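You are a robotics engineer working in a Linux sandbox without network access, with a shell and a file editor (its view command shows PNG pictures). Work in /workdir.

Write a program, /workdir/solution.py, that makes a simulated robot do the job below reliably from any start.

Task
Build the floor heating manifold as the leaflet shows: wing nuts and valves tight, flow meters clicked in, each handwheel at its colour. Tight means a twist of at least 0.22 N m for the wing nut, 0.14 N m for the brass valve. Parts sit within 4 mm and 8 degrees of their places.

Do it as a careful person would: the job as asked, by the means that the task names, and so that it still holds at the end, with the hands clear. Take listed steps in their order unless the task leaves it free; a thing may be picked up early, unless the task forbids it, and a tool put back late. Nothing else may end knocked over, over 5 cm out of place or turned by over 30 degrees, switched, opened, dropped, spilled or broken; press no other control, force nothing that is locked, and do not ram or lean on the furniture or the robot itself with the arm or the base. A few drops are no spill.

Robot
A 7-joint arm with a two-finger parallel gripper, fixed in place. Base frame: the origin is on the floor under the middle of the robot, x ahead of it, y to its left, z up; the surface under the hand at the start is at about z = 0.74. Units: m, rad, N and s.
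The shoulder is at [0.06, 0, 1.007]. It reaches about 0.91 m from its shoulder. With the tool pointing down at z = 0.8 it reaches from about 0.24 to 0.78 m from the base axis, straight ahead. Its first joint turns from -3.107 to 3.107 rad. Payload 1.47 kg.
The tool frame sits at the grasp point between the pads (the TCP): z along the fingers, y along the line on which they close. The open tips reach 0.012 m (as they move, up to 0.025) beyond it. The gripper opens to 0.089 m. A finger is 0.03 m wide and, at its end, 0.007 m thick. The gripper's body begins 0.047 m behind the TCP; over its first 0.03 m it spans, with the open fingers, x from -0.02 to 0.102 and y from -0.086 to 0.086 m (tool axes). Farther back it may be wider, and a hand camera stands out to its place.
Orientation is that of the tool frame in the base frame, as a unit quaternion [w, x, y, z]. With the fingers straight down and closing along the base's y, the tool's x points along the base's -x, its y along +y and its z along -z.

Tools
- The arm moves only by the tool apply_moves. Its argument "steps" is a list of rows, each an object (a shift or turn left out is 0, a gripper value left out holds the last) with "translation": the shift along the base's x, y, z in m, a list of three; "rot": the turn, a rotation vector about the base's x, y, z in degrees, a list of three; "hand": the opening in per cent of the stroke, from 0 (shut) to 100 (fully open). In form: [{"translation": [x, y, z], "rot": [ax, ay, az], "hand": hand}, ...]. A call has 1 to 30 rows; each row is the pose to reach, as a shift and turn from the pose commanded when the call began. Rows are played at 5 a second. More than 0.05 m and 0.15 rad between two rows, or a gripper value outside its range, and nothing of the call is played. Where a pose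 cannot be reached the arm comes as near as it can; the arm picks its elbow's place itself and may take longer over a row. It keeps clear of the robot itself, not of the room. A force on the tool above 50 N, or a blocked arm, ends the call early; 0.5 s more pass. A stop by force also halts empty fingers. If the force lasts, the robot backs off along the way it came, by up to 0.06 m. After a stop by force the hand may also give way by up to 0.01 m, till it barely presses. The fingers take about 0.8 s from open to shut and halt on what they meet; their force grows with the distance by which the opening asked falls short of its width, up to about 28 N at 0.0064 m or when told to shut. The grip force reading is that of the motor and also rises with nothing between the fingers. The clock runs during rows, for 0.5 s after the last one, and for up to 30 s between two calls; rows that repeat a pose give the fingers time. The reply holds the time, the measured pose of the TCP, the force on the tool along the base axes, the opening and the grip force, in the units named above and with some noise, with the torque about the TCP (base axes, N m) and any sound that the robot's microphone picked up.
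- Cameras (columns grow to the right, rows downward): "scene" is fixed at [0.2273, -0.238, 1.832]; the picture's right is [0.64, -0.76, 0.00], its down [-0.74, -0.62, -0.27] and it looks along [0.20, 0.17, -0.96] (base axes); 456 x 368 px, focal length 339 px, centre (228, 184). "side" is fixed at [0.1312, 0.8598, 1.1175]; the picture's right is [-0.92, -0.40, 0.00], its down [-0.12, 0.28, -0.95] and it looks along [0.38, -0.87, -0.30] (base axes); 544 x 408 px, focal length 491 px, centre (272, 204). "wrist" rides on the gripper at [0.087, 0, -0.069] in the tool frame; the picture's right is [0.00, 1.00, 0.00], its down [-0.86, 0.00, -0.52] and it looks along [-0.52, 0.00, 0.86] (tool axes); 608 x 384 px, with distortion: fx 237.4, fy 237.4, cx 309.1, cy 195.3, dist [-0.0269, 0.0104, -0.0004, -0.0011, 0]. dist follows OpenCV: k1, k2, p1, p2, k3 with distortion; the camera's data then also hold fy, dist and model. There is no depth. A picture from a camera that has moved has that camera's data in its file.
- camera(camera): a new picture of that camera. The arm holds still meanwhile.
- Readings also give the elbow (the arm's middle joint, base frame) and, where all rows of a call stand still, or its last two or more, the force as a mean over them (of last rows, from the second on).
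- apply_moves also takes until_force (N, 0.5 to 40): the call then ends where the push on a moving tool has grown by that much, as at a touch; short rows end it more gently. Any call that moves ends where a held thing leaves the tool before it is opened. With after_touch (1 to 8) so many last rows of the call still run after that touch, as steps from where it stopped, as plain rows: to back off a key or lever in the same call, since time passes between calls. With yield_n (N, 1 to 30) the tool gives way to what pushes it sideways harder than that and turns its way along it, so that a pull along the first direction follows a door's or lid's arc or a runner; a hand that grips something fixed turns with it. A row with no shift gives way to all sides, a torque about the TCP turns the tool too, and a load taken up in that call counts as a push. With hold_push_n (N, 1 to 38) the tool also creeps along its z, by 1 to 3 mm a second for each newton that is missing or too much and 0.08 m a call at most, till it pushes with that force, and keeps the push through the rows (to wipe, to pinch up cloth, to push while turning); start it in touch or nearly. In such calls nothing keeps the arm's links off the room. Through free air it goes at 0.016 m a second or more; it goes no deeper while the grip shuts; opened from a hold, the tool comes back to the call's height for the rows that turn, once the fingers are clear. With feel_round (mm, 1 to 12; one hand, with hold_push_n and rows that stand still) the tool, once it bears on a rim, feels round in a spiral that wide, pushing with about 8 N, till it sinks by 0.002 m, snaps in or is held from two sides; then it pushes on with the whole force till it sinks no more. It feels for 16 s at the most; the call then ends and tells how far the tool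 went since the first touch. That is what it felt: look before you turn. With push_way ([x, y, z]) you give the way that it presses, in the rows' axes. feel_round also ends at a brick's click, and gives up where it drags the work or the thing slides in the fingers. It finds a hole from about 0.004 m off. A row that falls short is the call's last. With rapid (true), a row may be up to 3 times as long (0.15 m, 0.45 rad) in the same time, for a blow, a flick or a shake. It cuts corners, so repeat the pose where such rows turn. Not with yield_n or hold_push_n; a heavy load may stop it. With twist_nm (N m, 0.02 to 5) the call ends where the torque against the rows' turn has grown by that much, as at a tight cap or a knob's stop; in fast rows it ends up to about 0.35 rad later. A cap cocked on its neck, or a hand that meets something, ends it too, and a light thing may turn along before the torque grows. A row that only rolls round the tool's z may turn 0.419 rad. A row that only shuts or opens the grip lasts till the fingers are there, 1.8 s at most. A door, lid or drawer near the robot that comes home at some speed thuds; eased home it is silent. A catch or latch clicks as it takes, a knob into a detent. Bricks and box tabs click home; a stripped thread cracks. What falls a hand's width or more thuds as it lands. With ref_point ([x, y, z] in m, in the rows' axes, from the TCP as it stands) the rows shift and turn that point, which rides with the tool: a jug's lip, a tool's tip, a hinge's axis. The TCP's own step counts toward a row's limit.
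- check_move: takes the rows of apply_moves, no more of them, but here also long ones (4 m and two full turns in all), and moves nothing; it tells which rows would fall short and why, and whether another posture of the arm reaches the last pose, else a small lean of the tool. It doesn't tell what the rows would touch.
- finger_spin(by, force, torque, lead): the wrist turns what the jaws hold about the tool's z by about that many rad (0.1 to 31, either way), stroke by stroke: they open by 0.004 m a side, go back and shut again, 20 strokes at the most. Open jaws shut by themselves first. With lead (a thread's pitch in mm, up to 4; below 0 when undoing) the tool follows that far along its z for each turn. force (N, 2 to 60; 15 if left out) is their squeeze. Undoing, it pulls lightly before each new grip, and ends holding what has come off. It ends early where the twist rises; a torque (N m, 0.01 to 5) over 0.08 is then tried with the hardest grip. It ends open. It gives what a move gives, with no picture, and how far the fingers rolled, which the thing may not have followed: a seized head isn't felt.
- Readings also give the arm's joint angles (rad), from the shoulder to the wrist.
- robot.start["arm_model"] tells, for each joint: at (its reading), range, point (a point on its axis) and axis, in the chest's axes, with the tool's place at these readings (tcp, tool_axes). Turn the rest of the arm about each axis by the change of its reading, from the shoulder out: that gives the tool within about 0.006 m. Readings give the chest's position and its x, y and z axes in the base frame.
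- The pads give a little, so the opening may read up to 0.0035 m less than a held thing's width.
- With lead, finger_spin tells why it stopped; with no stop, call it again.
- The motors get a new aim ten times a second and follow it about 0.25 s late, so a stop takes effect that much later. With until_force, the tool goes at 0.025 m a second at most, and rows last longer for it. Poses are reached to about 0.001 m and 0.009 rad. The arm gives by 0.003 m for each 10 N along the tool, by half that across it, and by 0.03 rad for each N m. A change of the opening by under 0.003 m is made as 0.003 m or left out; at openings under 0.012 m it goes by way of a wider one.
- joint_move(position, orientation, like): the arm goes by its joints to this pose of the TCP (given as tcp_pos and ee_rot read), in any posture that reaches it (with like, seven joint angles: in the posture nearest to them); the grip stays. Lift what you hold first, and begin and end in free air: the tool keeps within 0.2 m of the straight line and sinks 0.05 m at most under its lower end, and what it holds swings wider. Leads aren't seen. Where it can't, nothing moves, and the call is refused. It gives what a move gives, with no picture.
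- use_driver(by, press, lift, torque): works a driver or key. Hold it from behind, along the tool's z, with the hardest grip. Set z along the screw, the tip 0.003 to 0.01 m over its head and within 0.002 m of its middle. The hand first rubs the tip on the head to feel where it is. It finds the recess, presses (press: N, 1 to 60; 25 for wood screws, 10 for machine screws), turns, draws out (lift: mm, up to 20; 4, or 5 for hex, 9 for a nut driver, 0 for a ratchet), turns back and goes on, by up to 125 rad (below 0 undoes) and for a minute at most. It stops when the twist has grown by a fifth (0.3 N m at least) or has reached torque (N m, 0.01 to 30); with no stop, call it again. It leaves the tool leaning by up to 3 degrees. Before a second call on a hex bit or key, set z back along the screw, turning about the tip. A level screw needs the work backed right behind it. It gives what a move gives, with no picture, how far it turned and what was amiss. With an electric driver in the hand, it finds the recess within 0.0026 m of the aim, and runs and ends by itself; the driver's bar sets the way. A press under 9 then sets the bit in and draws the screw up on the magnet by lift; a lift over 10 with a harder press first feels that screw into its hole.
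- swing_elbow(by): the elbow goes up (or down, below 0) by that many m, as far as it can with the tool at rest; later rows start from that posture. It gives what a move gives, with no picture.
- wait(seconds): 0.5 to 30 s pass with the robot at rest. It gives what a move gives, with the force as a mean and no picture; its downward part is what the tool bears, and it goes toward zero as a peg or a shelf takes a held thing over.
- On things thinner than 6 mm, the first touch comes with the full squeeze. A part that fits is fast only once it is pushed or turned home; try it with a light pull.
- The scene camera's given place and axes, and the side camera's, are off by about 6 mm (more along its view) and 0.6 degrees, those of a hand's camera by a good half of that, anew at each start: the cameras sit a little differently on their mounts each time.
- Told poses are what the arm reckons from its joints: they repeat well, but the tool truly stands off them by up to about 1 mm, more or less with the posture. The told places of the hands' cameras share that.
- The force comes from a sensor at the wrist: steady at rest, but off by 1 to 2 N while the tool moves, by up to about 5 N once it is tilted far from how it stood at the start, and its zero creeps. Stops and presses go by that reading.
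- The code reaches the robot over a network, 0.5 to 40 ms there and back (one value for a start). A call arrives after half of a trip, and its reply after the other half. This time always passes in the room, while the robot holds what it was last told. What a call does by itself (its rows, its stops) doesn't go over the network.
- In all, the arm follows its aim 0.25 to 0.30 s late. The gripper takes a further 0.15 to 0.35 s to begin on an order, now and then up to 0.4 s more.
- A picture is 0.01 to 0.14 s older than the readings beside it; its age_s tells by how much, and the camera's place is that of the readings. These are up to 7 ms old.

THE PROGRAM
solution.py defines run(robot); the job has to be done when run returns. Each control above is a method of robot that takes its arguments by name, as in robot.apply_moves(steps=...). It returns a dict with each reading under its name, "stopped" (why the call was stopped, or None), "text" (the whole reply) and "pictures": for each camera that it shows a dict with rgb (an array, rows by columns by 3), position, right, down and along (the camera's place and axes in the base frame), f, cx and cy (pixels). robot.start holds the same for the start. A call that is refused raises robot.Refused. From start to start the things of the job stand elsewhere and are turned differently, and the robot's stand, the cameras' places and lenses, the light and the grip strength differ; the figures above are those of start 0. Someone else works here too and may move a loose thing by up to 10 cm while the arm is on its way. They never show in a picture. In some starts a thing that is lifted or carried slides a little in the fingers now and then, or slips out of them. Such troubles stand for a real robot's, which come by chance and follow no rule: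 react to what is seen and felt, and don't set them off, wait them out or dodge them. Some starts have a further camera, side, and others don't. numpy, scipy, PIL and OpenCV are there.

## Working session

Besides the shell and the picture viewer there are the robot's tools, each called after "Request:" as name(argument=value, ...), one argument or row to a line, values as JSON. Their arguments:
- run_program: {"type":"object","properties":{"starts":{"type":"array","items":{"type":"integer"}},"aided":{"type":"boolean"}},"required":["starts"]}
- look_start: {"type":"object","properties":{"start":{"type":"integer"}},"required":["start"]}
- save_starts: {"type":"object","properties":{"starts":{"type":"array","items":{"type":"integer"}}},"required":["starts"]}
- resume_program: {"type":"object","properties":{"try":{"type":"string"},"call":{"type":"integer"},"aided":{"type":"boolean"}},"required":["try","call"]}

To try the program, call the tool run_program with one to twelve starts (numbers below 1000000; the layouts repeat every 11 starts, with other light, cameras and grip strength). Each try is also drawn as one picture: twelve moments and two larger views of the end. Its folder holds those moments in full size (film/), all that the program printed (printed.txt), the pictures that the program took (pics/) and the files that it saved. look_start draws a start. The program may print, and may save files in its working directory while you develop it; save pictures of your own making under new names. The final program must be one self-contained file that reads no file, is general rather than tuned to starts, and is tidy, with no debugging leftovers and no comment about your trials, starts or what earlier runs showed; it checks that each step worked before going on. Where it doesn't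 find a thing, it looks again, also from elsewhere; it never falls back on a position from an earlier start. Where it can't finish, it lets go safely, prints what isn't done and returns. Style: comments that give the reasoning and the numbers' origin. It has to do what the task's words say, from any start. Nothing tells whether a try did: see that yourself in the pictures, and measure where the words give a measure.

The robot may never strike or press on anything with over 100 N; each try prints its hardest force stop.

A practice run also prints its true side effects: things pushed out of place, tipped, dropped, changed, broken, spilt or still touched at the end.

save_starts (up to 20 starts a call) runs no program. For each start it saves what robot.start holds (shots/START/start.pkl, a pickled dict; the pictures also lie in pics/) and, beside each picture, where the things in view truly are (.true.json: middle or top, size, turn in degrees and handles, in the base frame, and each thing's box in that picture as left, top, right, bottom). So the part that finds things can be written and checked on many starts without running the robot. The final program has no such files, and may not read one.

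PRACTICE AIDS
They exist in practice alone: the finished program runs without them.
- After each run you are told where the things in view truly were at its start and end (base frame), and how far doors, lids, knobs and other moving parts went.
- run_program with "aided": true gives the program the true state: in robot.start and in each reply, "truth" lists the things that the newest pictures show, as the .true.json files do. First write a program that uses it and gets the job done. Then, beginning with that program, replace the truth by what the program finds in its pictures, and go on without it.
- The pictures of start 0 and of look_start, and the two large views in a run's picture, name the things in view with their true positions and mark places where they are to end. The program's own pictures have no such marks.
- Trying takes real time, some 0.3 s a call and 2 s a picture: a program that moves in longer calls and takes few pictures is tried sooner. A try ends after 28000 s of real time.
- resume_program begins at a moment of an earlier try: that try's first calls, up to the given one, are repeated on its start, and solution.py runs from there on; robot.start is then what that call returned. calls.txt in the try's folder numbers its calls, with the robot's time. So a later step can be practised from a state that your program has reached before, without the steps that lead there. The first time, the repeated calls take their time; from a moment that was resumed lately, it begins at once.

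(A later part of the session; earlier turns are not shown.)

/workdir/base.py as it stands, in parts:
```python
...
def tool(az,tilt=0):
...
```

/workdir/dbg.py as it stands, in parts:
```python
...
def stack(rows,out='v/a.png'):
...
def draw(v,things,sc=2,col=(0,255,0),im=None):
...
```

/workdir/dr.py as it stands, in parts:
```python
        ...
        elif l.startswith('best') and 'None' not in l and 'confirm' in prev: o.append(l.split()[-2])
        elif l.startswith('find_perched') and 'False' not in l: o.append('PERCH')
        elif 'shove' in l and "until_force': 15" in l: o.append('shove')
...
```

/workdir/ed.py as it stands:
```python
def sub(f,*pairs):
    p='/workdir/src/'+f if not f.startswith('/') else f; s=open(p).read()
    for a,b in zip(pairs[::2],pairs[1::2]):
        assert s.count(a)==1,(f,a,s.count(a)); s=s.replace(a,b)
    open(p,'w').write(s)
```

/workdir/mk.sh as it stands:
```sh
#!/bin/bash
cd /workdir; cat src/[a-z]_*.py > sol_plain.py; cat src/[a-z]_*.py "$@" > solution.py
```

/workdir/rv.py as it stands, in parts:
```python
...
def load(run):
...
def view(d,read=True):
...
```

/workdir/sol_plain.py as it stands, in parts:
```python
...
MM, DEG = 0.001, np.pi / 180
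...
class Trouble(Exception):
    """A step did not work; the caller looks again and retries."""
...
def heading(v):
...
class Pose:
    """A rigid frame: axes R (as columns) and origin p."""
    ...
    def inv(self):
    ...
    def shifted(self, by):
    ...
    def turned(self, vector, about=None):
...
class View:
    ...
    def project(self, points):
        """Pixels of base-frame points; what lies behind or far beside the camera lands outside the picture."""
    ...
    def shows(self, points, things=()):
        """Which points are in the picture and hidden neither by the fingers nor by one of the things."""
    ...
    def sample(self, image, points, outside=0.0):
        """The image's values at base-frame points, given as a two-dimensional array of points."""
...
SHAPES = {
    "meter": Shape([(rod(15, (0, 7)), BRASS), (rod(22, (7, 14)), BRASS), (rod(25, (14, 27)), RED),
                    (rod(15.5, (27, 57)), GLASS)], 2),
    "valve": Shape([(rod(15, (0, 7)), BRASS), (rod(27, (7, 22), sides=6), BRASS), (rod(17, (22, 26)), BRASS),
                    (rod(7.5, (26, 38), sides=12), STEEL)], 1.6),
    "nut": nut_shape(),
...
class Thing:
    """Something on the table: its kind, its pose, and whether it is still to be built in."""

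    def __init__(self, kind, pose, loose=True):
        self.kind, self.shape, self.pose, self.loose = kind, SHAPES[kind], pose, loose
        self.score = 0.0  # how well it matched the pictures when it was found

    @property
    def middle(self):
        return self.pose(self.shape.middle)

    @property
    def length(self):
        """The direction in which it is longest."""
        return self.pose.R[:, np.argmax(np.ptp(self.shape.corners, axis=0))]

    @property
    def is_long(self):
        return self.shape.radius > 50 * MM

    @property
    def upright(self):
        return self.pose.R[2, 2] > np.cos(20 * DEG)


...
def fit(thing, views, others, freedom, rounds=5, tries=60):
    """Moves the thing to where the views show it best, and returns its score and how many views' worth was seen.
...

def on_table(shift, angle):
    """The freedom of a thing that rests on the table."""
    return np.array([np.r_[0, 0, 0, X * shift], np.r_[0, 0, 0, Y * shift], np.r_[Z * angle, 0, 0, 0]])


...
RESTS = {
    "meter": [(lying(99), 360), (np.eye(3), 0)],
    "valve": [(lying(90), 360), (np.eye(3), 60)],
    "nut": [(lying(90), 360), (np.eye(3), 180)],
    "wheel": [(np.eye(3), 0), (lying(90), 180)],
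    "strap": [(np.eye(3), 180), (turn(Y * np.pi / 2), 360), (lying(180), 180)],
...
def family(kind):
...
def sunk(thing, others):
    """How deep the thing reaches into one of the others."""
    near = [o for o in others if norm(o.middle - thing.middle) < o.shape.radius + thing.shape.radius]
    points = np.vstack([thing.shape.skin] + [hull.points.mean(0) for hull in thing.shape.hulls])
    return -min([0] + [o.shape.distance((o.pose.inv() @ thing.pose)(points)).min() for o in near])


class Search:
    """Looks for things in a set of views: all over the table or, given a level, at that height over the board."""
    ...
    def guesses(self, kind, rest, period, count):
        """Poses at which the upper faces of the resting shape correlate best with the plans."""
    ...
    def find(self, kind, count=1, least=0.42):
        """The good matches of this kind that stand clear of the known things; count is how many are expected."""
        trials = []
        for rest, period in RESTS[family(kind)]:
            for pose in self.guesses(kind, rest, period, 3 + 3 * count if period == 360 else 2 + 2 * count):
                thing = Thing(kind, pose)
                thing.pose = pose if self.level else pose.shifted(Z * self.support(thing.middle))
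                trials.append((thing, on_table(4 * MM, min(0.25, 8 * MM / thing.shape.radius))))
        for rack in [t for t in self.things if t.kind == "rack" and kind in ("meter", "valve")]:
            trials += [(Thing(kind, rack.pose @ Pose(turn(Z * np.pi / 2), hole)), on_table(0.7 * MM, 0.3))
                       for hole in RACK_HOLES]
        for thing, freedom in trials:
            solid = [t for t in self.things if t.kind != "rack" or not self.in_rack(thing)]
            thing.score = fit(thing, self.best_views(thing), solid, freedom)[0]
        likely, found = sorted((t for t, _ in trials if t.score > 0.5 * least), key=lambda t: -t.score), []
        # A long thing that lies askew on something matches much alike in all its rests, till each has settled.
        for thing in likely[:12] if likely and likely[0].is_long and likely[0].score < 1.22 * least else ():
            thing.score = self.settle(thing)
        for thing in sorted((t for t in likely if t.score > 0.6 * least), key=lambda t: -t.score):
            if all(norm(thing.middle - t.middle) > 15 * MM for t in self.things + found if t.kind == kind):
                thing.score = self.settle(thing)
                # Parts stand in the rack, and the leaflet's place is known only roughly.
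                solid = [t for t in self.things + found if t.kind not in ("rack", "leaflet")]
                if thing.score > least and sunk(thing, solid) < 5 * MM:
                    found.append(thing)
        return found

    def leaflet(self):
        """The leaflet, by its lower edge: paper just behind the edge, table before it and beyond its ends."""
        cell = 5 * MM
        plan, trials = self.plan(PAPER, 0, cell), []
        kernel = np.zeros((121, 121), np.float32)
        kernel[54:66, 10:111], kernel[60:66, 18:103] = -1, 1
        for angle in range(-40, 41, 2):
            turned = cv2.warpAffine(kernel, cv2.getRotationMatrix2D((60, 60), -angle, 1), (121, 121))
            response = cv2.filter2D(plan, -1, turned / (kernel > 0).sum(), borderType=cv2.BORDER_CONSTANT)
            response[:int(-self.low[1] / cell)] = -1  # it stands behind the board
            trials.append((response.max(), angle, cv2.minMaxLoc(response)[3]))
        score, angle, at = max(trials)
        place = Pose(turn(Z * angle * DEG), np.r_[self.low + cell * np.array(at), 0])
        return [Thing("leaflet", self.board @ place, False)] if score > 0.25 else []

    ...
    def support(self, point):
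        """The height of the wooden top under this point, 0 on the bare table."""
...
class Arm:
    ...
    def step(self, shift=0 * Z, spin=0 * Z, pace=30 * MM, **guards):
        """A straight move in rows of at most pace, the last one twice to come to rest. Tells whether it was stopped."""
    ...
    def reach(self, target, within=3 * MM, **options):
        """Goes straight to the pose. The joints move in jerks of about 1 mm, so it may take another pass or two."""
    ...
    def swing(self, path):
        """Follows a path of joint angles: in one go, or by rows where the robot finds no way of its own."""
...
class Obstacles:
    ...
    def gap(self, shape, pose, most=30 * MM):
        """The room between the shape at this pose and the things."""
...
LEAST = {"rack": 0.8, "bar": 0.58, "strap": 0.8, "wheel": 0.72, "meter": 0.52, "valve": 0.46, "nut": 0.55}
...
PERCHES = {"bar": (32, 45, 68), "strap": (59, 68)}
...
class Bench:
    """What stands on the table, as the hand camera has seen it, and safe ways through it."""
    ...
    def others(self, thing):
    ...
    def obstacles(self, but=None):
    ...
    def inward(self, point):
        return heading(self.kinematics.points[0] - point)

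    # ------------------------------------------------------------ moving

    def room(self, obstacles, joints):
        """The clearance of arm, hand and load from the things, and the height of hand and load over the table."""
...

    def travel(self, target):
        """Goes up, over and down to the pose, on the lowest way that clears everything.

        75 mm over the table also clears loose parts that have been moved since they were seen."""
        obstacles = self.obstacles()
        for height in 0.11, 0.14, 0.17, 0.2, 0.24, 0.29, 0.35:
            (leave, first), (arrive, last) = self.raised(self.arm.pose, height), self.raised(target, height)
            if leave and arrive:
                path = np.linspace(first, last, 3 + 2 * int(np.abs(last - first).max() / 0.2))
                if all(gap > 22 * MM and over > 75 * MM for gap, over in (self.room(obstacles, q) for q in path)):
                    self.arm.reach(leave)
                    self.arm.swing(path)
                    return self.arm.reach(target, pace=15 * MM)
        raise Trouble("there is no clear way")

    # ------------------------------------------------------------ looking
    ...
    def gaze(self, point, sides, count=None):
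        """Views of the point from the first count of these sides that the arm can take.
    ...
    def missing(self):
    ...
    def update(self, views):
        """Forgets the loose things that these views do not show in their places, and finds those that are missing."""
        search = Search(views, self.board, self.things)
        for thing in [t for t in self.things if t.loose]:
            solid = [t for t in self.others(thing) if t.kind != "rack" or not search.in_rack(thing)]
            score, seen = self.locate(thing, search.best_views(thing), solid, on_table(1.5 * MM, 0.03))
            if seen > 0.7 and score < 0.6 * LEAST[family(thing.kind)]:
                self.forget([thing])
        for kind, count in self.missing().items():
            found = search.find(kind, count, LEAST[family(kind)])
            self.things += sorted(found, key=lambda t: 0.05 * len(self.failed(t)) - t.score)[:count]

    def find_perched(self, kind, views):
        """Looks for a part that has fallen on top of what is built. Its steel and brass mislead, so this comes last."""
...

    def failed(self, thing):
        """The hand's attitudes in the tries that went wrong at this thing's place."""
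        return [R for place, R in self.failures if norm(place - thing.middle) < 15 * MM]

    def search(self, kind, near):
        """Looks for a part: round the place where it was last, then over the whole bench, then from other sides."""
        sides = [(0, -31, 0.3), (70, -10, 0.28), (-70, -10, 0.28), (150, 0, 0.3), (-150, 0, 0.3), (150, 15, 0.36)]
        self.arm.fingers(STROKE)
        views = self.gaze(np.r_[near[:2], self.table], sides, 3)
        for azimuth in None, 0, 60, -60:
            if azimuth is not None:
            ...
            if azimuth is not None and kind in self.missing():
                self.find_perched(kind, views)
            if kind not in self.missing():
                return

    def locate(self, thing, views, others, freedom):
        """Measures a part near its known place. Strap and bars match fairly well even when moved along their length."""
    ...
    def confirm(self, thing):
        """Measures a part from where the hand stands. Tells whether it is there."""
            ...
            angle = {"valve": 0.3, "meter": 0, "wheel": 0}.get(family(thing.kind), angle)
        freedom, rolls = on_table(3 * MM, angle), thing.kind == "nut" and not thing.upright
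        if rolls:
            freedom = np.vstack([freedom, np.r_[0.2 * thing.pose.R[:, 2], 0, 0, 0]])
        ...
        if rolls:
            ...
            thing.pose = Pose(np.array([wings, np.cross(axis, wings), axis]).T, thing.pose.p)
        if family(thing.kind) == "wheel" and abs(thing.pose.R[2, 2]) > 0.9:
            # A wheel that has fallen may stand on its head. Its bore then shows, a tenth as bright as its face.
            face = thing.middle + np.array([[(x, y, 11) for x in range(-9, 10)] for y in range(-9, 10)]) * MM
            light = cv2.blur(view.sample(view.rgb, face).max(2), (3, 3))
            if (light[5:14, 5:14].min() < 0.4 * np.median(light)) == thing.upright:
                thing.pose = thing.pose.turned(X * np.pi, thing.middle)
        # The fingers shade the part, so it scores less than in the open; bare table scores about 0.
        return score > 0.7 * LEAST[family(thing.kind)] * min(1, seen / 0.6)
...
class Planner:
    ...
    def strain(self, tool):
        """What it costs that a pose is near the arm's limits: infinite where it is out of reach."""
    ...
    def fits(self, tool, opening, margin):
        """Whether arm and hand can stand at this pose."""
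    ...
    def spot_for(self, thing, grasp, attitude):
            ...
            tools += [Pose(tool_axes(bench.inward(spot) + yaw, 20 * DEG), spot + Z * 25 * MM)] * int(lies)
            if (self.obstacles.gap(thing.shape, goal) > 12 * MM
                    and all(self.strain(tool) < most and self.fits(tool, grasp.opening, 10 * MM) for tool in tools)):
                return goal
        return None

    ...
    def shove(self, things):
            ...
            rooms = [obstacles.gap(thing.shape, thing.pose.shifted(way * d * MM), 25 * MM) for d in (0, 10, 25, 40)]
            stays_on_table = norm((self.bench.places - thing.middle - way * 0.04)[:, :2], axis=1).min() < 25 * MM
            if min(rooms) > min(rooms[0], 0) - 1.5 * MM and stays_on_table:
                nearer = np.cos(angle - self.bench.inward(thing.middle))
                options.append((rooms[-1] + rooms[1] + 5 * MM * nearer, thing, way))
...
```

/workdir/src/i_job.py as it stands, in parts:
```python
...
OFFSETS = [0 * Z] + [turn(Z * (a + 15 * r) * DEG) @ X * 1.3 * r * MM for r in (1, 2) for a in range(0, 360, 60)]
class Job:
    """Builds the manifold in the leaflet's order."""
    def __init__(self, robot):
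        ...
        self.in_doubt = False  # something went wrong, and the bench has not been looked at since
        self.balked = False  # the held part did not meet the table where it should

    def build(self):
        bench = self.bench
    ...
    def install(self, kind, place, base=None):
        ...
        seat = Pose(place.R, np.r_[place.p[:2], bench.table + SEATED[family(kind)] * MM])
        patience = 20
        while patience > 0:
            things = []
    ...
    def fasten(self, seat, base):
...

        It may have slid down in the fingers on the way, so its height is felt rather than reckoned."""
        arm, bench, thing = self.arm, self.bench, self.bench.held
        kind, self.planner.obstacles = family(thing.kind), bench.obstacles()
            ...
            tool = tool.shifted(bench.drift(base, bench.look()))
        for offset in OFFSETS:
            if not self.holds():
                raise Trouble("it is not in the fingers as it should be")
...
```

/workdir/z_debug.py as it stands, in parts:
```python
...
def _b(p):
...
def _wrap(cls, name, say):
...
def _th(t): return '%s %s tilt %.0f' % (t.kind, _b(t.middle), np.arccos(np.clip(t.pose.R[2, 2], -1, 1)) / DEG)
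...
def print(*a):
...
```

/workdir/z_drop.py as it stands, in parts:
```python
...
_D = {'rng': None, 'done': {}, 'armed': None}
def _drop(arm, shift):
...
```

```bash
cd /workdir && cp -r src src_bak_028 && cat > /tmp/e1.py <<'E'
from ed import sub
sub('c_shapes.py',
'''    @property
    def upright(self):
        return self.pose.R[2, 2] > np.cos(20 * DEG)
''','''    @property
    def upright(self):
        return self.pose.R[2, 2] > np.cos(20 * DEG)

    @property
    def merit(self):
        """From afar, a bar or a strap matches nearly as well the wrong way up, which is the less likely."""
        return self.score + 0.1 * (self.is_long and self.upright)
''')
sub('e_find.py',
'''for t in likely if t.score > 0.6 * least), key=lambda t: -t.score):''','''for t in likely if t.score > 0.6 * least), key=lambda t: -t.merit):''',
'''    def leaflet(self):''','''    def tumbled(self, kind, spot):
        """The best match of a small part near this spot in any attitude at all, if it bears on something there."""
        shape, freedom = SHAPES[kind], np.diag([0.15] * 3 + [2 * MM] * 3)
        middle = np.r_[spot[:2], self.board.p[2] + self.support(spot) + 12 * MM]
        trials = [Thing(kind, Pose(R, middle - R @ shape.middle)) for R in Rotation.create_group("I").as_matrix()]
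        for size, kept in (2.5, 12), (1.5, 5), (0.6, 5):
            for thing in trials:
                thing.score = fit(thing, self.views, self.things, size * freedom)[0]
            trials = sorted(trials, key=lambda t: -t.score)[:kept]
        for thing in trials:
            over_table = thing.pose(shape.corners)[:, 2].min() - self.board.p[2]
            if abs(min(over_table, -sunk(thing, self.things))) < 3.5 * MM:
                return [thing]
        return []

    def leaflet(self):''',
'''    """How deep the thing reaches into one of the others."""''','''    """How deep the thing reaches into one of the others; below 0 where it stands clear of them."""''',
'''    return -min([0] + [o.shape''','''    return -min([1] + [o.shape''')
sub('g_bench.py',
'''    def travel(self, target):
        """Goes up, over and down to the pose, on the lowest way that clears everything.
''','''    def way(self, target):
        """The lowest way up and over to the pose that clears everything: where it leaves, and its joint angles.
''',
'''                    self.arm.reach(leave)
                    self.arm.swing(path)
                    return self.arm.reach(target, pace=15 * MM)
        raise Trouble("there is no clear way")
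''','''                    return leave, path
        return None

    def travel(self, target):
        way = self.way(target)
        if way is None:
            raise Trouble("there is no clear way")
        self.arm.reach(way[0])
        self.arm.swing(way[1])
        self.arm.reach(target, pace=15 * MM)
''',
'''        return heading(self.kinematics.points[0] - point)
''','''        return heading(self.kinematics.points[0] - point)

    def is_over_table(self, point, leeway):
        return self.places is None or norm((self.places - point)[:, :2], axis=1).min() < leeway
''',
'''            found = search.find(kind, count, LEAST[family(kind)])
            self.things += sorted(found, key=lambda t: 0.05 * len(self.failed(t)) - t.score)[:count]
''','''            # Along the table's edge, the floor and the robot's stand can pass for a part, though never for a good one.
            least = LEAST[family(kind)]
            found = [t for t in search.find(kind, count, least)
                     if t.score > least + 0.15 or self.is_over_table(t.middle, 35 * MM)]
            self.things += sorted(found, key=lambda t: 0.05 * len(self.failed(t)) - t.merit)[:count]
''',
'''    def failed(self, thing):''','''    def find_tumbled(self, kind, views, visited):
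        """Looks from close by at three more of the likeliest spots for a small part that has come to rest askew."""
        search, enough = Search(views, self.board, self.things), len(visited) + 3
        for pose in chain(*zip(*(search.guesses(kind, rest, period, 14) for rest, period in RESTS[family(kind)]))):
            spot = pose(SHAPES[kind].middle)
            if self.is_over_table(spot, 35 * MM) and all(norm(spot - other) > 25 * MM for other in visited):
                visited.append(spot)
                close = self.gaze(spot, [(azimuth, -10, 0.2) for azimuth in (0, 80, -80, 150, -150, 40, -40)], 3)
                found = Search(close, self.board, self.things).tumbled(kind, spot) if len(close) > 1 else []
                self.things += [t for t in found if t.score > LEAST[family(kind)] + 0.05]
                if kind not in self.missing() or len(visited) == enough:
                    return

    def failed(self, thing):''',
'''        views = self.gaze(np.r_[near[:2], self.table], sides, 3)
''','''        views, visited = self.gaze(np.r_[near[:2], self.table], sides, 3), []
''',
'''                self.find_perched(kind, views)
''','''                self.find_perched(kind, views)
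            if azimuth is not None and kind in self.missing() and family(kind) not in PERCHES:
                self.find_tumbled(kind, views, visited)
''',
'''thing.kind == "nut" and not thing.upright
''','''thing.kind == "nut" and abs(thing.pose.R[2, 2]) < 0.6
''',
'''        if family(thing.kind) == "wheel" and abs(thing.pose.R[2, 2]) > 0.9:
            # A wheel that has fallen may stand on its head. Its bore then shows, a tenth as bright as its face.
            face = thing.middle + np.array([[(x, y, 11) for x in range(-9, 10)] for y in range(-9, 10)]) * MM
            light = cv2.blur(view.sample(view.rgb, face).max(2), (3, 3))
            if (light[5:14, 5:14].min() < 0.4 * np.median(light)) == thing.upright:
                thing.pose = thing.pose.turned(X * np.pi, thing.middle)
''','''        level = family(thing.kind) in ("wheel", "bar") and abs(thing.pose.R[2, 2]) > 0.95
        if level and is_bottom_up(thing, view) == thing.upright:
            flipped = thing.pose.turned(thing.pose.R[:, 1] * np.pi)
            thing.pose = flipped.shifted(Z * (thing.middle - flipped(thing.shape.middle))[2])
            score, seen = self.locate(thing, [view], others, freedom)
''')
sub('d_match.py',
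'''def on_table(shift, angle):''','''def is_bottom_up(thing, view):
    """A wheel or a bar has the same outline either way up, so its upper face has to tell."""
    if family(thing.kind) == "wheel":  # its bore is a tenth as bright as its face
        face = thing.middle + np.array([[(x, y, 11) for x in range(-9, 10)] for y in range(-9, 10)]) * MM
        light = cv2.blur(view.sample(view.rgb, face).max(2), (3, 3))
        return light[5:14, 5:14].min() < 0.4 * np.median(light)
    # Along a bar's ports the brightness ripples by 7 to 25 per cent, along its plain underside by 1.
    face = thing.pose(np.array([[(x, y, 0) for x in range(-95, 96)] for y in range(-8, 9, 2)]) * MM) + Z * 21 * MM
    light = np.log(view.sample(view.rgb, face).mean(2) + 10)
    ripple = np.abs(light - cv2.blur(light, (13, 1))).ravel()[view.shows(face.reshape(-1, 3))]
    return ripple.mean() < 0.035 if len(ripple) > 400 else not thing.upright


def on_table(shift, angle):''')
sub('h_plan.py',
'''            if (self.obstacles.gap(thing.shape, goal) > 12 * MM
                    and all(self.strain(tool) < most and self.fits(tool, grasp.opening, 10 * MM) for tool in tools)):
''','''            if (self.obstacles.gap(thing.shape, goal) > 12 * MM
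                    and all(self.strain(tool) < most and self.fits(tool, grasp.opening, 10 * MM) for tool in tools)
                    and (thing is not bench.held or bench.way(tools[0].shifted(Z * 28 * MM)))):
''',
'''            stays_on_table = norm((self.bench.places - thing.middle - way * 0.04)[:, :2], axis=1).min() < 25 * MM
            if min(rooms) > min(rooms[0], 0) - 1.5 * MM and stays_on_table:
''','''            if min(rooms) > min(rooms[0], 0) - 1.5 * MM and self.bench.is_over_table(thing.middle + way * 0.04, 0.025):
''')
sub('i_job.py',
'''        self.balked = False  # the held part did not meet the table where it should
''','''        self.balked = False  # the held part did not meet the table where it should
        self.regripped = False  # the seat in question has been tried before, with another grip
''',
'''        patience = 20
''','''        patience, self.regripped = 20, False
''',
'''        It may have slid down in the fingers on the way, so its height is felt rather than reckoned."""''',
'''        It may have slid down in the fingers on the way, so its height is felt rather than reckoned.
        If it misses all round the inner ring it has more likely slid aside, so the outer ring waits for a new grip."""''',
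'''        for offset in OFFSETS:
''','''        offsets, self.regripped = OFFSETS if self.regripped else OFFSETS[:7], True
        for offset in offsets:
''')
E
python3 /tmp/e1.py && cat >> z_debug.py <<'E'
_wrap(Search, 'tumbled', lambda s, a, r: '%s at %s -> %s' % (a[0], _b(a[1]), r and _th(r[0]) + ' %.2f' % r[0].score))
E
./mk.sh z_debug.py && awk 'length>120' sol_plain.py; cat > x25.py <<'E'
from rv import *
import time
D=load('028_start151'); Vs=[view(D[n])[0] for n in (31,32,33)]
T=[Thing(k,Pose(R,p),l) for k,R,p,l,h in D[32]['things']]; board=T[0].pose
S=Search(Vs,board,T)
for p in (-178,-2,10),(-100,-170,10),(0,0,10),(-160,-100,10):
    t0=time.time(); print(p,[(round(t.score,2),(board.inv()(t.middle)*1000).round(),t.pose.R[2,2].round(2)) for t in S.tumbled('nut',board(np.array(p)*MM))],'%.1fs'%(time.time()-t0))
for run,n in ('028_start144',13),('025_start135',186),('025_start138',13),('026_start137',13):
    v,T,h=view(load(run)[n]); t=min(T[1:],key=lambda t:norm(t.middle-v.tool.p))
    b=Bench.__new__(Bench); b.things=T; b.look=lambda: v; was=t.upright; r=b.confirm(t); print(run,was,r,t.upright,(T[0].pose.inv()(t.middle)*1000).round(1),'yaw %.0f'%(heading(t.length)/DEG))
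E
OMP_NUM_THREADS=1 python3 x25.py
```

```text
(-178, -2, 10) [] 2.5s
(-100, -170, 10) [(np.float64(0.01), array([-104., -173.,   12.]), np.float64(0.5))] 2.2s
(0, 0, 10) [(np.float64(0.11), array([ -0., -11.,  26.]), np.float64(0.9))] 2.7s
(-160, -100, 10) [] 2.5s
028_start144 False True True [-429.7   38.2   22.5] yaw -143
025_start135 True True False [  -7.4 -124.8   37. ] yaw -46
025_start138 True False False [-410.5   55.8   22.5] yaw -137
026_start137 True False False [-391.7  176.8   22.5] yaw 54
```

```bash
cd /workdir && cat > x25.py <<'E'
from rv import *
D=load('028_start151'); Vs=[view(D[n])[0] for n in (31,32,33)]
T=[Thing(k,Pose(R,p),l) for k,R,p,l,h in D[32]['things']]; board=T[0].pose
S=Search(Vs,board,T); shape, freedom = SHAPES['nut'], np.diag([0.15] * 3 + [2 * MM] * 3)
middle=board(np.array((-178,-2,12))*MM)
trials = [Thing('nut', Pose(R, middle - R @ shape.middle)) for R in Rotation.create_group("I").as_matrix()]
for size, kept in (2.5, 12), (1.5, 5), (0.6, 5):
    for thing in trials: thing.score = fit(thing, Vs, T, size * freedom)[0]
    trials = sorted(trials, key=lambda t: -t.score)[:kept]
for t in trials: print('%.2f'%t.score,(board.inv()(t.middle)*1000).round(),(board.R.T@t.pose.R[:,2]).round(2),(board.R.T@t.pose.R[:,0]).round(2),'sunk %.1f low %.1f'%(sunk(t,T)*1000,(t.pose(shape.corners)[:,2].min()-board.p[2])*1000))
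ims=[]
for v in Vs:
    im=draw(v,trials[:1],6); c=(v.project(trials[0].middle[None])[0]*6).astype(int); ims.append(np.ascontiguousarray(im[c[1]-140:c[1]+140,c[0]-160:c[0]+160]))
stack([ims])
E
OMP_NUM_THREADS=1 python3 x25.py
```

```text
0.68 [-173.    3.   11.] [0.83 0.45 0.33] [-0.09 -0.48  0.87] sunk 5.9 low -7.3
0.64 [-173.    3.   10.] [0.81 0.46 0.36] [ 0.1   0.5  -0.86] sunk 5.6 low -8.4
0.56 [-172.   -4.   17.] [ 0.65 -0.76  0.02] [-0.01 -0.03 -1.  ] sunk 5.9 low -3.8
0.55 [-172.   -3.   16.] [ 0.67 -0.74  0.03] [-0.02  0.02  1.  ] sunk 6.0 low -4.5
0.54 [-177.   -2.   15.] [-0.22 -0.15 -0.96] [-0.9   0.41  0.14] sunk 6.0 low 1.6
```

View /workdir/v/a.png

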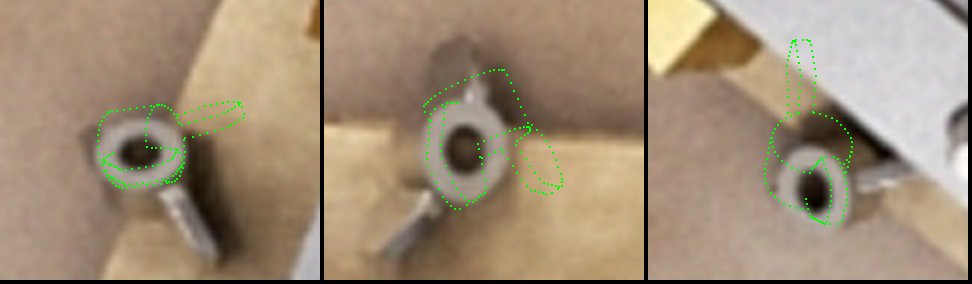

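```bash
cd /workdir && cat > /tmp/e1.py <<'E'
from ed import sub
sub('e_find.py',
'''        """The best match of a small part near this spot in any attitude at all, if it bears on something there."""
        shape, freedom = SHAPES[kind], np.diag([0.15] * 3 + [2 * MM] * 3)
        middle = np.r_[spot[:2], self.board.p[2] + self.support(spot) + 12 * MM]
        trials = [Thing(kind, Pose(R, middle - R @ shape.middle)) for R in Rotation.create_group("I").as_matrix()]
        for size, kept in (2.5, 12), (1.5, 5), (0.6, 5):
            for thing in trials:
                thing.score = fit(thing, self.views, self.things, size * freedom)[0]
            trials = sorted(trials, key=lambda t: -t.score)[:kept]
        for thing in trials:
            over_table = thing.pose(shape.corners)[:, 2].min() - self.board.p[2]
            if abs(min(over_table, -sunk(thing, self.things))) < 3.5 * MM:
                return [thing]
        return []
''','''        """The best match of a small part near this spot, in any attitude in which it bears on something there."""
        shape, freedom = SHAPES[kind], np.diag([0.15] * 3 + [2 * MM] * 3)
        middle = np.r_[spot[:2], self.board.p[2] + self.support(spot) + 12 * MM]
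        trials = [Thing(kind, Pose(R, middle - R @ shape.middle)) for R in Rotation.create_group("I").as_matrix()]

        def clearance(thing):
            return min(thing.pose(shape.corners)[:, 2].min() - self.board.p[2], -sunk(thing, self.things))

        for size, kept in (2.5, 20), (2, 10), (1.2, 5), (0.6, 1):
            for thing in trials:
                for _ in range(4):
                    thing.pose = thing.pose.shifted(-Z * clearance(thing))
                thing.score = fit(thing, self.views, self.things, size * freedom)[0]
                thing.score -= 0.04 * max(0, abs(clearance(thing)) / MM - 2)
            trials = sorted(trials, key=lambda t: -t.score)[:kept]
        return trials
''')
E
python3 /tmp/e1.py; ./mk.sh z_debug.py; cat > x25.py <<'E'
from rv import *
import time
D=load('028_start151'); Vs=[view(D[n])[0] for n in (31,32,33)]
T=[Thing(k,Pose(R,p),l) for k,R,p,l,h in D[32]['things']]; board=T[0].pose
S=Search(Vs,board,T); ims=[]
for p in (-100,-170,10),(0,0,10),(-160,-100,10),(-170,2,10),(-178,-2,10):
    t0=time.time(); t=S.tumbled('nut',board(np.array(p)*MM))[0]
    print(p,'%.2f'%t.score,(board.inv()(t.middle)*1000).round(),(board.R.T@t.pose.R[:,2]).round(2),(board.R.T@t.pose.R[:,0]).round(2),'sunk %.1f low %.1f'%(sunk(t,T)*1000,(t.pose(t.shape.corners)[:,2].min()-board.p[2])*1000),'%.1fs'%(time.time()-t0))
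for v in Vs:
    im=draw(v,[t],6); c=(v.project(t.middle[None])[0]*6).astype(int); ims.append(np.ascontiguousarray(im[c[1]-120:c[1]+120,c[0]-140:c[0]+140]))
stack([ims])
E
OMP_NUM_THREADS=1 python3 x25.py
```

```text
(-100, -170, 10) 0.01 [-104. -173.   12.] [ 0.49 -0.71  0.51] [ 0.87  0.39 -0.3 ] sunk -45.2 low 0.0 4.1s
(0, 0, 10) 0.12 [  0. -11.  25.] [-0.38  0.26  0.89] [0.84 0.5  0.21] sunk 0.2 low 11.8 5.0s
(-160, -100, 10) 0.29 [-162. -102.   24.] [ 0.28 -0.2   0.94] [ 0.94 -0.14 -0.31] sunk 0.8 low 11.2 4.4s
(-170, 2, 10) 0.65 [-173.   -6.   16.] [ 0.13 -0.53 -0.84] [-0.89  0.32 -0.34] sunk 0.4 low 0.8 4.5s
(-178, -2, 10) 0.58 [-172.   -4.   16.] [ 0.28 -0.24 -0.93] [-0.83  0.42 -0.36] sunk 0.7 low -0.6 4.5s
```

```bash
cd /workdir && sed -i 's/if t.score > LEAST\[family(kind)\] + 0.05\]/if t.score > LEAST[family(kind)]]/' src/g_bench.py && cat > z_q2.py <<'E'
_SEED = 2; _QUOTA = {'bar': 0, 'strap': 0, 'nut': 3, 'meter': 3, 'valve': 3, 'wheel': 2}
_engage0 = Job.engage; _E = {}
def _engage(s, kind, height):
    r = _D['rng']
    if kind in ('nut', 'meter', 'valve', 'wheel') and _E.get(kind, 0) < 1 + (kind == 'nut') and r.random() < 0.5:
        _E[kind] = _E.get(kind, 0) + 1; a = r.uniform(0, 7); _D['armed'] = ('seat', 0.0)
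        s.arm.step(np.array([np.cos(a), np.sin(a), 0]) * r.uniform(5, 14) * MM + Z * 5 * MM); _drop(s.arm, 0 * Z)
    return _engage0(s, kind, height)
Job.engage = _engage
E
./mk.sh z_debug.py z_drop.py z_q2.py && python3 -c "import solution" && rm -f log.txt && sed -i "s/        elif l.startswith('find_perched')/        elif l.startswith('tumbled'): o.append('T'+l.split()[-2])\n        elif l.startswith('find_perched')/" dr.py
```

```text
(no output)
```

Request:
run_program(
  starts=[152,153,154,155,156,157],
  aided=true,
)

```text
start 152: the program ran to its end; ended at 1632 s after 753 calls; force stops 0; side effects: hm nut2 on the floor; picture: runs/029_start152/film.png
truly, at the start (base frame, m): blue return bar middle [0.097, 0.666, 0.762], turned 41.0 degrees; red supply bar middle [0.058, 0.809, 0.762], turned -119.0 degrees; clamp strap middle [0.124, 0.441, 0.747], turned 52.0 degrees; clamp strap middle [0.268, 0.3, 0.747], turned 37.0 degrees; yellow handwheel middle [0.48, 0.179, 0.751], turned -67.0 degrees; green handwheel middle [0.403, 0.322, 0.751], turned -157.0 degrees; orange handwheel middle [0.575, 0.162, 0.751], turned 102.0 degrees; purple handwheel middle [0.385, 0.258, 0.751], turned -54.0 degrees; wing nut middle [0.348, 0.204, 0.748], turned -11.0 degrees; wing nut middle [0.403, 0.175, 0.748], turned -151.0 degrees; brass valve middle [0.467, 0.31, 0.751], turned -31.0 degrees; flow meter middle [0.496, 0.551, 0.752], turned 175.0 degrees; brass valve middle [0.532, 0.316, 0.768], turned -45.0 degrees; flow meter middle [0.632, 0.421, 0.752], turned -150.0 degrees; brass valve middle [0.513, 0.264, 0.751], turned 45.0 degrees; flow meter middle [0.613, 0.32, 0.777], turned -45.0 degrees
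truly, at the end (base frame, m): blue return bar middle [0.263, 0.47, 0.794], turned -45.0 degrees; red supply bar middle [0.335, 0.544, 0.794], turned -45.0 degrees; clamp strap middle [0.22, 0.594, 0.807], turned -45.0 degrees; clamp strap middle [0.397, 0.417, 0.807], turned -45.0 degrees; yellow handwheel middle [0.48, 0.179, 0.751], turned -67.0 degrees; green handwheel middle [0.403, 0.322, 0.751], turned -157.0 degrees; orange handwheel middle [0.575, 0.162, 0.751], turned 102.0 degrees; purple handwheel middle [0.385, 0.258, 0.751], turned -54.0 degrees; wing nut middle [0.219, 0.594, 0.825], turned -56.0 degrees; wing nut middle [0.692, 0.639, 0.007], turned -109.0 degrees; brass valve middle [0.467, 0.31, 0.751], turned -31.0 degrees; flow meter middle [0.496, 0.551, 0.752], turned 175.0 degrees; brass valve middle [0.532, 0.316, 0.768], turned -45.0 degrees; flow meter middle [0.632, 0.421, 0.752], turned -150.0 degrees; brass valve middle [0.513, 0.264, 0.751], turned 45.0 degrees; flow meter middle [0.613, 0.32, 0.777], turned -45.0 degrees
Giving up: a nut could not be built in.
Not built in: 1 x yellow wheel, 1 x green wheel, 1 x orange wheel, 1 x purple wheel, 4 x meter, 4 x valve, 1 x nut.
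end t=1632 calls 751 cpu 739

start 153: the program ran to its end; ended at 1107 s after 570 calls; force stops 0; side effects: hm nut2 on the floor; picture: runs/029_start153/film.png
truly, at the start (base frame, m): blue return bar middle [0.17, 0.548, 0.762], turned -143.0 degrees; red supply bar middle [0.061, 0.702, 0.762], turned 22.0 degrees; clamp strap middle [0.169, 0.343, 0.747], turned -153.0 degrees; clamp strap middle [0.303, 0.174, 0.747], turned 15.0 degrees; yellow handwheel middle [0.498, 0.046, 0.751], turned -119.0 degrees; green handwheel middle [0.434, 0.221, 0.751], turned -141.0 degrees; orange handwheel middle [0.591, -0.045, 0.751], turned -119.0 degrees; purple handwheel middle [0.516, 0.158, 0.751], turned -35.0 degrees; wing nut middle [0.474, 0.109, 0.748], turned -38.0 degrees; wing nut middle [0.406, 0.081, 0.748], turned -27.0 degrees; brass valve middle [0.525, 0.245, 0.768], turned -43.0 degrees; flow meter middle [0.561, 0.403, 0.752], turned -88.0 degrees; brass valve middle [0.564, 0.208, 0.768], turned -43.0 degrees; flow meter middle [0.655, 0.265, 0.752], turned 7.0 degrees; brass valve middle [0.603, 0.171, 0.768], turned -43.0 degrees; flow meter middle [0.762, 0.253, 0.752], turned 109.0 degrees
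truly, at the end (base frame, m): blue return bar middle [0.298, 0.364, 0.794], turned -45.0 degrees; red supply bar middle [0.371, 0.438, 0.794], turned -45.0 degrees; clamp strap middle [0.254, 0.488, 0.807], turned 134.0 degrees; clamp strap middle [0.432, 0.311, 0.807], turned -45.0 degrees; yellow handwheel middle [0.566, 0.054, 0.751], turned 36.0 degrees; green handwheel middle [0.434, 0.221, 0.751], turned -141.0 degrees; orange handwheel middle [0.591, -0.045, 0.751], turned -119.0 degrees; purple handwheel middle [0.653, -0.108, 0.751], turned -168.0 degrees; wing nut middle [0.3, 0.47, 0.763], turned 14.0 degrees; wing nut middle [-0.003, -0.741, 0.007], turned -112.0 degrees; brass valve middle [0.525, 0.245, 0.768], turned -43.0 degrees; flow meter middle [0.561, 0.403, 0.752], turned -88.0 degrees; brass valve middle [0.564, 0.208, 0.768], turned -43.0 degrees; flow meter middle [0.655, 0.265, 0.752], turned 7.0 degrees; brass valve middle [0.603, 0.171, 0.768], turned -43.0 degrees; flow meter middle [0.762, 0.253, 0.752], turned 109.0 degrees
solution.py:1828: RuntimeWarning: invalid value encountered in arccos
  if norm(np.array(t['centre']) - m) < 0.02: L('     truth in tool', _f(j.arm.pose.R.T @ (np.array(t['centre']) - m)), 'tilt', t['tilt'], 'believed %.0f' % (np.arccos((j.arm.pose @ j.bench.grasp.tool.inv()).R[2, 2]) / DEG))
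Giving up: a nut could not be built in.
Not built in: 1 x yellow wheel, 1 x green wheel, 1 x orange wheel, 1 x purple wheel, 4 x meter, 4 x valve, 2 x nut.
end t=1107 calls 568 cpu 458

start 154: the program ran to its end; ended at 1274 s after 755 calls; force stops 0; side effects: none; picture: runs/029_start154/film.png
truly, at the start (base frame, m): blue return bar middle [0.506, 0.29, 0.762], turned 3.0 degrees; red supply bar middle [0.475, 0.394, 0.762], turned -7.0 degrees; clamp strap middle [0.284, 0.1, 0.747], turned -15.0 degrees; clamp strap middle [0.265, -0.299, 0.747], turned -165.0 degrees; yellow handwheel middle [0.432, -0.374, 0.751], turned -159.0 degrees; green handwheel middle [0.344, -0.171, 0.751], turned -70.0 degrees; orange handwheel middle [0.364, -0.453, 0.751], turned -133.0 degrees; purple handwheel middle [0.418, -0.239, 0.751], turned 17.0 degrees; wing nut middle [0.331, -0.078, 0.748], turned -165.0 degrees; wing nut middle [0.347, -0.299, 0.748], turned -7.0 degrees; brass valve middle [0.462, -0.194, 0.751], turned 147.0 degrees; flow meter middle [0.641, -0.147, 0.752], turned -41.0 degrees; brass valve middle [0.5, -0.257, 0.768], turned -90.0 degrees; flow meter middle [0.56, -0.257, 0.777], turned -90.0 degrees; brass valve middle [0.5, -0.311, 0.768], turned -90.0 degrees; flow meter middle [0.74, -0.225, 0.752], turned -7.0 degrees
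truly, at the end (base frame, m): blue return bar middle [0.419, 0.049, 0.794], turned -90.0 degrees; red supply bar middle [0.523, 0.05, 0.794], turned -90.0 degrees; clamp strap middle [0.474, -0.085, 0.807], turned -89.0 degrees; clamp strap middle [0.476, 0.165, 0.807], turned -90.0 degrees; yellow handwheel middle [0.432, -0.374, 0.751], turned -159.0 degrees; green handwheel middle [0.397, 0.418, 0.755], turned 50.0 degrees; orange handwheel middle [0.364, -0.453, 0.751], turned -133.0 degrees; purple handwheel middle [0.418, -0.239, 0.751], turned 17.0 degrees; wing nut middle [0.475, 0.165, 0.825], turned -102.0 degrees; wing nut middle [0.54, 0.367, 0.751], turned 23.0 degrees; brass valve middle [0.462, -0.194, 0.751], turned 147.0 degrees; flow meter middle [0.641, -0.147, 0.752], turned -41.0 degrees; brass valve middle [0.5, -0.257, 0.768], turned -90.0 degrees; flow meter middle [0.56, -0.257, 0.777], turned -90.0 degrees; brass valve middle [0.5, -0.311, 0.768], turned -90.0 degrees; flow meter middle [0.74, -0.225, 0.752], turned -7.0 degrees
Giving up: a nut could not be built in.
Not built in: 1 x yellow wheel, 1 x green wheel, 1 x orange wheel, 1 x purple wheel, 4 x meter, 4 x valve, 1 x nut.
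end t=1274 calls 747 cpu 241

start 155: the program ran to its end; ended at 1291 s after 667 calls; force stops 0; side effects: hm nut2 on the floor; picture: runs/029_start155/film.png
truly, at the start (base frame, m): blue return bar middle [0.17, 0.593, 0.762], turned 51.0 degrees; red supply bar middle [0.031, 0.766, 0.762], turned -143.0 degrees; clamp strap middle [0.125, 0.365, 0.747], turned 82.0 degrees; clamp strap middle [0.287, 0.224, 0.747], turned 27.0 degrees; yellow handwheel middle [0.447, 0.09, 0.751], turned 125.0 degrees; green handwheel middle [0.374, 0.234, 0.751], turned -154.0 degrees; orange handwheel middle [0.556, 0.116, 0.751], turned 76.0 degrees; purple handwheel middle [0.409, 0.147, 0.751], turned -20.0 degrees; wing nut middle [0.357, 0.098, 0.748], turned -109.0 degrees; wing nut middle [0.398, 0.056, 0.748], turned 141.0 degrees; brass valve middle [0.42, 0.275, 0.751], turned 103.0 degrees; flow meter middle [0.499, 0.472, 0.752], turned 4.0 degrees; brass valve middle [0.532, 0.245, 0.768], turned -45.0 degrees; flow meter middle [0.663, 0.317, 0.752], turned -12.0 degrees; brass valve middle [0.571, 0.207, 0.768], turned -45.0 degrees; flow meter middle [0.613, 0.25, 0.777], turned -45.0 degrees
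truly, at the end (base frame, m): blue return bar middle [0.261, 0.401, 0.794], turned -45.0 degrees; red supply bar middle [0.334, 0.475, 0.794], turned -45.0 degrees; clamp strap middle [0.395, 0.346, 0.807], turned 137.0 degrees; clamp strap middle [0.219, 0.524, 0.807], turned -46.0 degrees; yellow handwheel middle [0.447, 0.09, 0.751], turned 125.0 degrees; green handwheel middle [0.374, 0.234, 0.751], turned -154.0 degrees; orange handwheel middle [0.556, 0.116, 0.751], turned 76.0 degrees; purple handwheel middle [0.409, 0.147, 0.751], turned -20.0 degrees; wing nut middle [0.207, 0.505, 0.825], turned -158.0 degrees; wing nut middle [0.098, -0.313, 0.008], turned 69.0 degrees; brass valve middle [0.42, 0.275, 0.751], turned 103.0 degrees; flow meter middle [0.499, 0.472, 0.752], turned 4.0 degrees; brass valve middle [0.532, 0.245, 0.768], turned -45.0 degrees; flow meter middle [0.663, 0.317, 0.752], turned -12.0 degrees; brass valve middle [0.571, 0.207, 0.768], turned -45.0 degrees; flow meter middle [0.613, 0.25, 0.777], turned -45.0 degrees
solution.py:1828: RuntimeWarning: invalid value encountered in arccos
  if norm(np.array(t['centre']) - m) < 0.02: L('     truth in tool', _f(j.arm.pose.R.T @ (np.array(t['centre']) - m)), 'tilt', t['tilt'], 'believed %.0f' % (np.arccos((j.arm.pose @ j.bench.grasp.tool.inv()).R[2, 2]) / DEG))
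Giving up: a nut could not be built in.
Not built in: 1 x yellow wheel, 1 x green wheel, 1 x orange wheel, 1 x purple wheel, 4 x meter, 4 x valve, 2 x nut.
end t=1291 calls 667 cpu 469

start 156: the program ran to its end; ended at 1149 s after 598 calls; force stops 0; side effects: none; picture: runs/029_start156/film.png
truly, at the start (base frame, m): blue return bar middle [0.212, 0.673, 0.762], turned 45.0 degrees; red supply bar middle [0.044, 0.735, 0.762], turned 36.0 degrees; clamp strap middle [0.173, 0.357, 0.747], turned 48.0 degrees; clamp strap middle [0.331, 0.252, 0.747], turned -154.0 degrees; yellow handwheel middle [0.573, 0.092, 0.751], turned -65.0 degrees; green handwheel middle [0.474, 0.232, 0.751], turned -43.0 degrees; orange handwheel middle [0.665, 0.063, 0.751], turned 60.0 degrees; purple handwheel middle [0.46, 0.112, 0.751], turned 22.0 degrees; wing nut middle [0.437, 0.177, 0.748], turned -156.0 degrees; wing nut middle [0.518, 0.057, 0.748], turned 55.0 degrees; brass valve middle [0.471, 0.266, 0.754], turned 93.0 degrees; flow meter middle [0.544, 0.491, 0.752], turned 106.0 degrees; brass valve middle [0.603, 0.245, 0.768], turned -45.0 degrees; flow meter middle [0.658, 0.343, 0.752], turned -46.0 degrees; brass valve middle [0.602, 0.173, 0.751], turned 28.0 degrees; flow meter middle [0.711, 0.272, 0.759], turned 44.0 degrees
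truly, at the end (base frame, m): blue return bar middle [0.333, 0.4, 0.794], turned -45.0 degrees; red supply bar middle [0.406, 0.474, 0.794], turned -45.0 degrees; clamp strap middle [0.289, 0.523, 0.807], turned -45.0 degrees; clamp strap middle [0.466, 0.346, 0.807], turned 135.0 degrees; yellow handwheel middle [0.58, 0.092, 0.751], turned -58.0 degrees; green handwheel middle [0.474, 0.232, 0.751], turned -43.0 degrees; orange handwheel middle [0.667, 0.063, 0.751], turned 64.0 degrees; purple handwheel middle [0.46, 0.113, 0.751], turned 22.0 degrees; wing nut middle [0.427, 0.347, 0.763], turned -118.0 degrees; wing nut middle [0.29, 0.523, 0.825], turned -70.0 degrees; brass valve middle [0.471, 0.266, 0.754], turned 93.0 degrees; flow meter middle [0.544, 0.491, 0.752], turned 106.0 degrees; brass valve middle [0.603, 0.245, 0.768], turned -45.0 degrees; flow meter middle [0.658, 0.343, 0.752], turned -46.0 degrees; brass valve middle [0.602, 0.173, 0.751], turned 28.0 degrees; flow meter middle [0.711, 0.272, 0.759], turned 44.0 degrees
Giving up: a nut could not be built in.
Not built in: 1 x yellow wheel, 1 x green wheel, 1 x orange wheel, 1 x purple wheel, 4 x meter, 4 x valve, 1 x nut.
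end t=1149 calls 596 cpu 306

start 157: the program ran to its end; ended at 1748 s after 711 calls; force stops 0; side effects: hm nut1 on the floor; hm nut2 on the floor; picture: runs/029_start157/film.png
truly, at the start (base frame, m): blue return bar middle [0.176, 0.527, 0.762], turned 35.0 degrees; red supply bar middle [0.157, 0.682, 0.762], turned 42.0 degrees; clamp strap middle [0.191, 0.331, 0.747], turned 58.0 degrees; clamp strap middle [0.308, 0.187, 0.747], turned 75.0 degrees; yellow handwheel middle [0.618, 0.046, 0.751], turned -69.0 degrees; green handwheel middle [0.48, 0.132, 0.751], turned -33.0 degrees; orange handwheel middle [0.715, -0.011, 0.751], turned 133.0 degrees; purple handwheel middle [0.529, 0.054, 0.751], turned 16.0 degrees; wing nut middle [0.422, 0.086, 0.748], turned 147.0 degrees; wing nut middle [0.484, -0.003, 0.748], turned -179.0 degrees; brass valve middle [0.545, 0.171, 0.751], turned -142.0 degrees; flow meter middle [0.583, 0.283, 0.752], turned 162.0 degrees; brass valve middle [0.603, 0.175, 0.768], turned -45.0 degrees; flow meter middle [0.742, 0.275, 0.752], turned 150.0 degrees; brass valve middle [0.641, 0.136, 0.768], turned -45.0 degrees; flow meter middle [0.684, 0.179, 0.777], turned -45.0 degrees
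truly, at the end (base frame, m): blue return bar middle [0.331, 0.331, 0.794], turned -45.0 degrees; red supply bar middle [0.405, 0.404, 0.794], turned -45.0 degrees; clamp strap middle [0.467, 0.277, 0.807], turned -46.0 degrees; clamp strap middle [0.29, 0.453, 0.807], turned 136.0 degrees; yellow handwheel middle [0.618, 0.046, 0.751], turned -69.0 degrees; green handwheel middle [0.48, 0.132, 0.751], turned -33.0 degrees; orange handwheel middle [0.715, -0.011, 0.751], turned 133.0 degrees; purple handwheel middle [0.529, 0.054, 0.751], turned 16.0 degrees; wing nut middle [0.24, -0.084, 0.007], turned -30.0 degrees; wing nut middle [0.619, -0.567, 0.008], turned -156.0 degrees; brass valve middle [0.545, 0.171, 0.751], turned -142.0 degrees; flow meter middle [0.583, 0.283, 0.752], turned 162.0 degrees; brass valve middle [0.603, 0.175, 0.768], turned -45.0 degrees; flow meter middle [0.742, 0.275, 0.752], turned 150.0 degrees; brass valve middle [0.641, 0.136, 0.768], turned -45.0 degrees; flow meter middle [0.684, 0.179, 0.777], turned -45.0 degrees
Giving up: a nut could not be built in.
Not built in: 1 x yellow wheel, 1 x green wheel, 1 x orange wheel, 1 x purple wheel, 4 x meter, 4 x valve, 2 x nut.
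end t=1748 calls 711 cpu 1232
```

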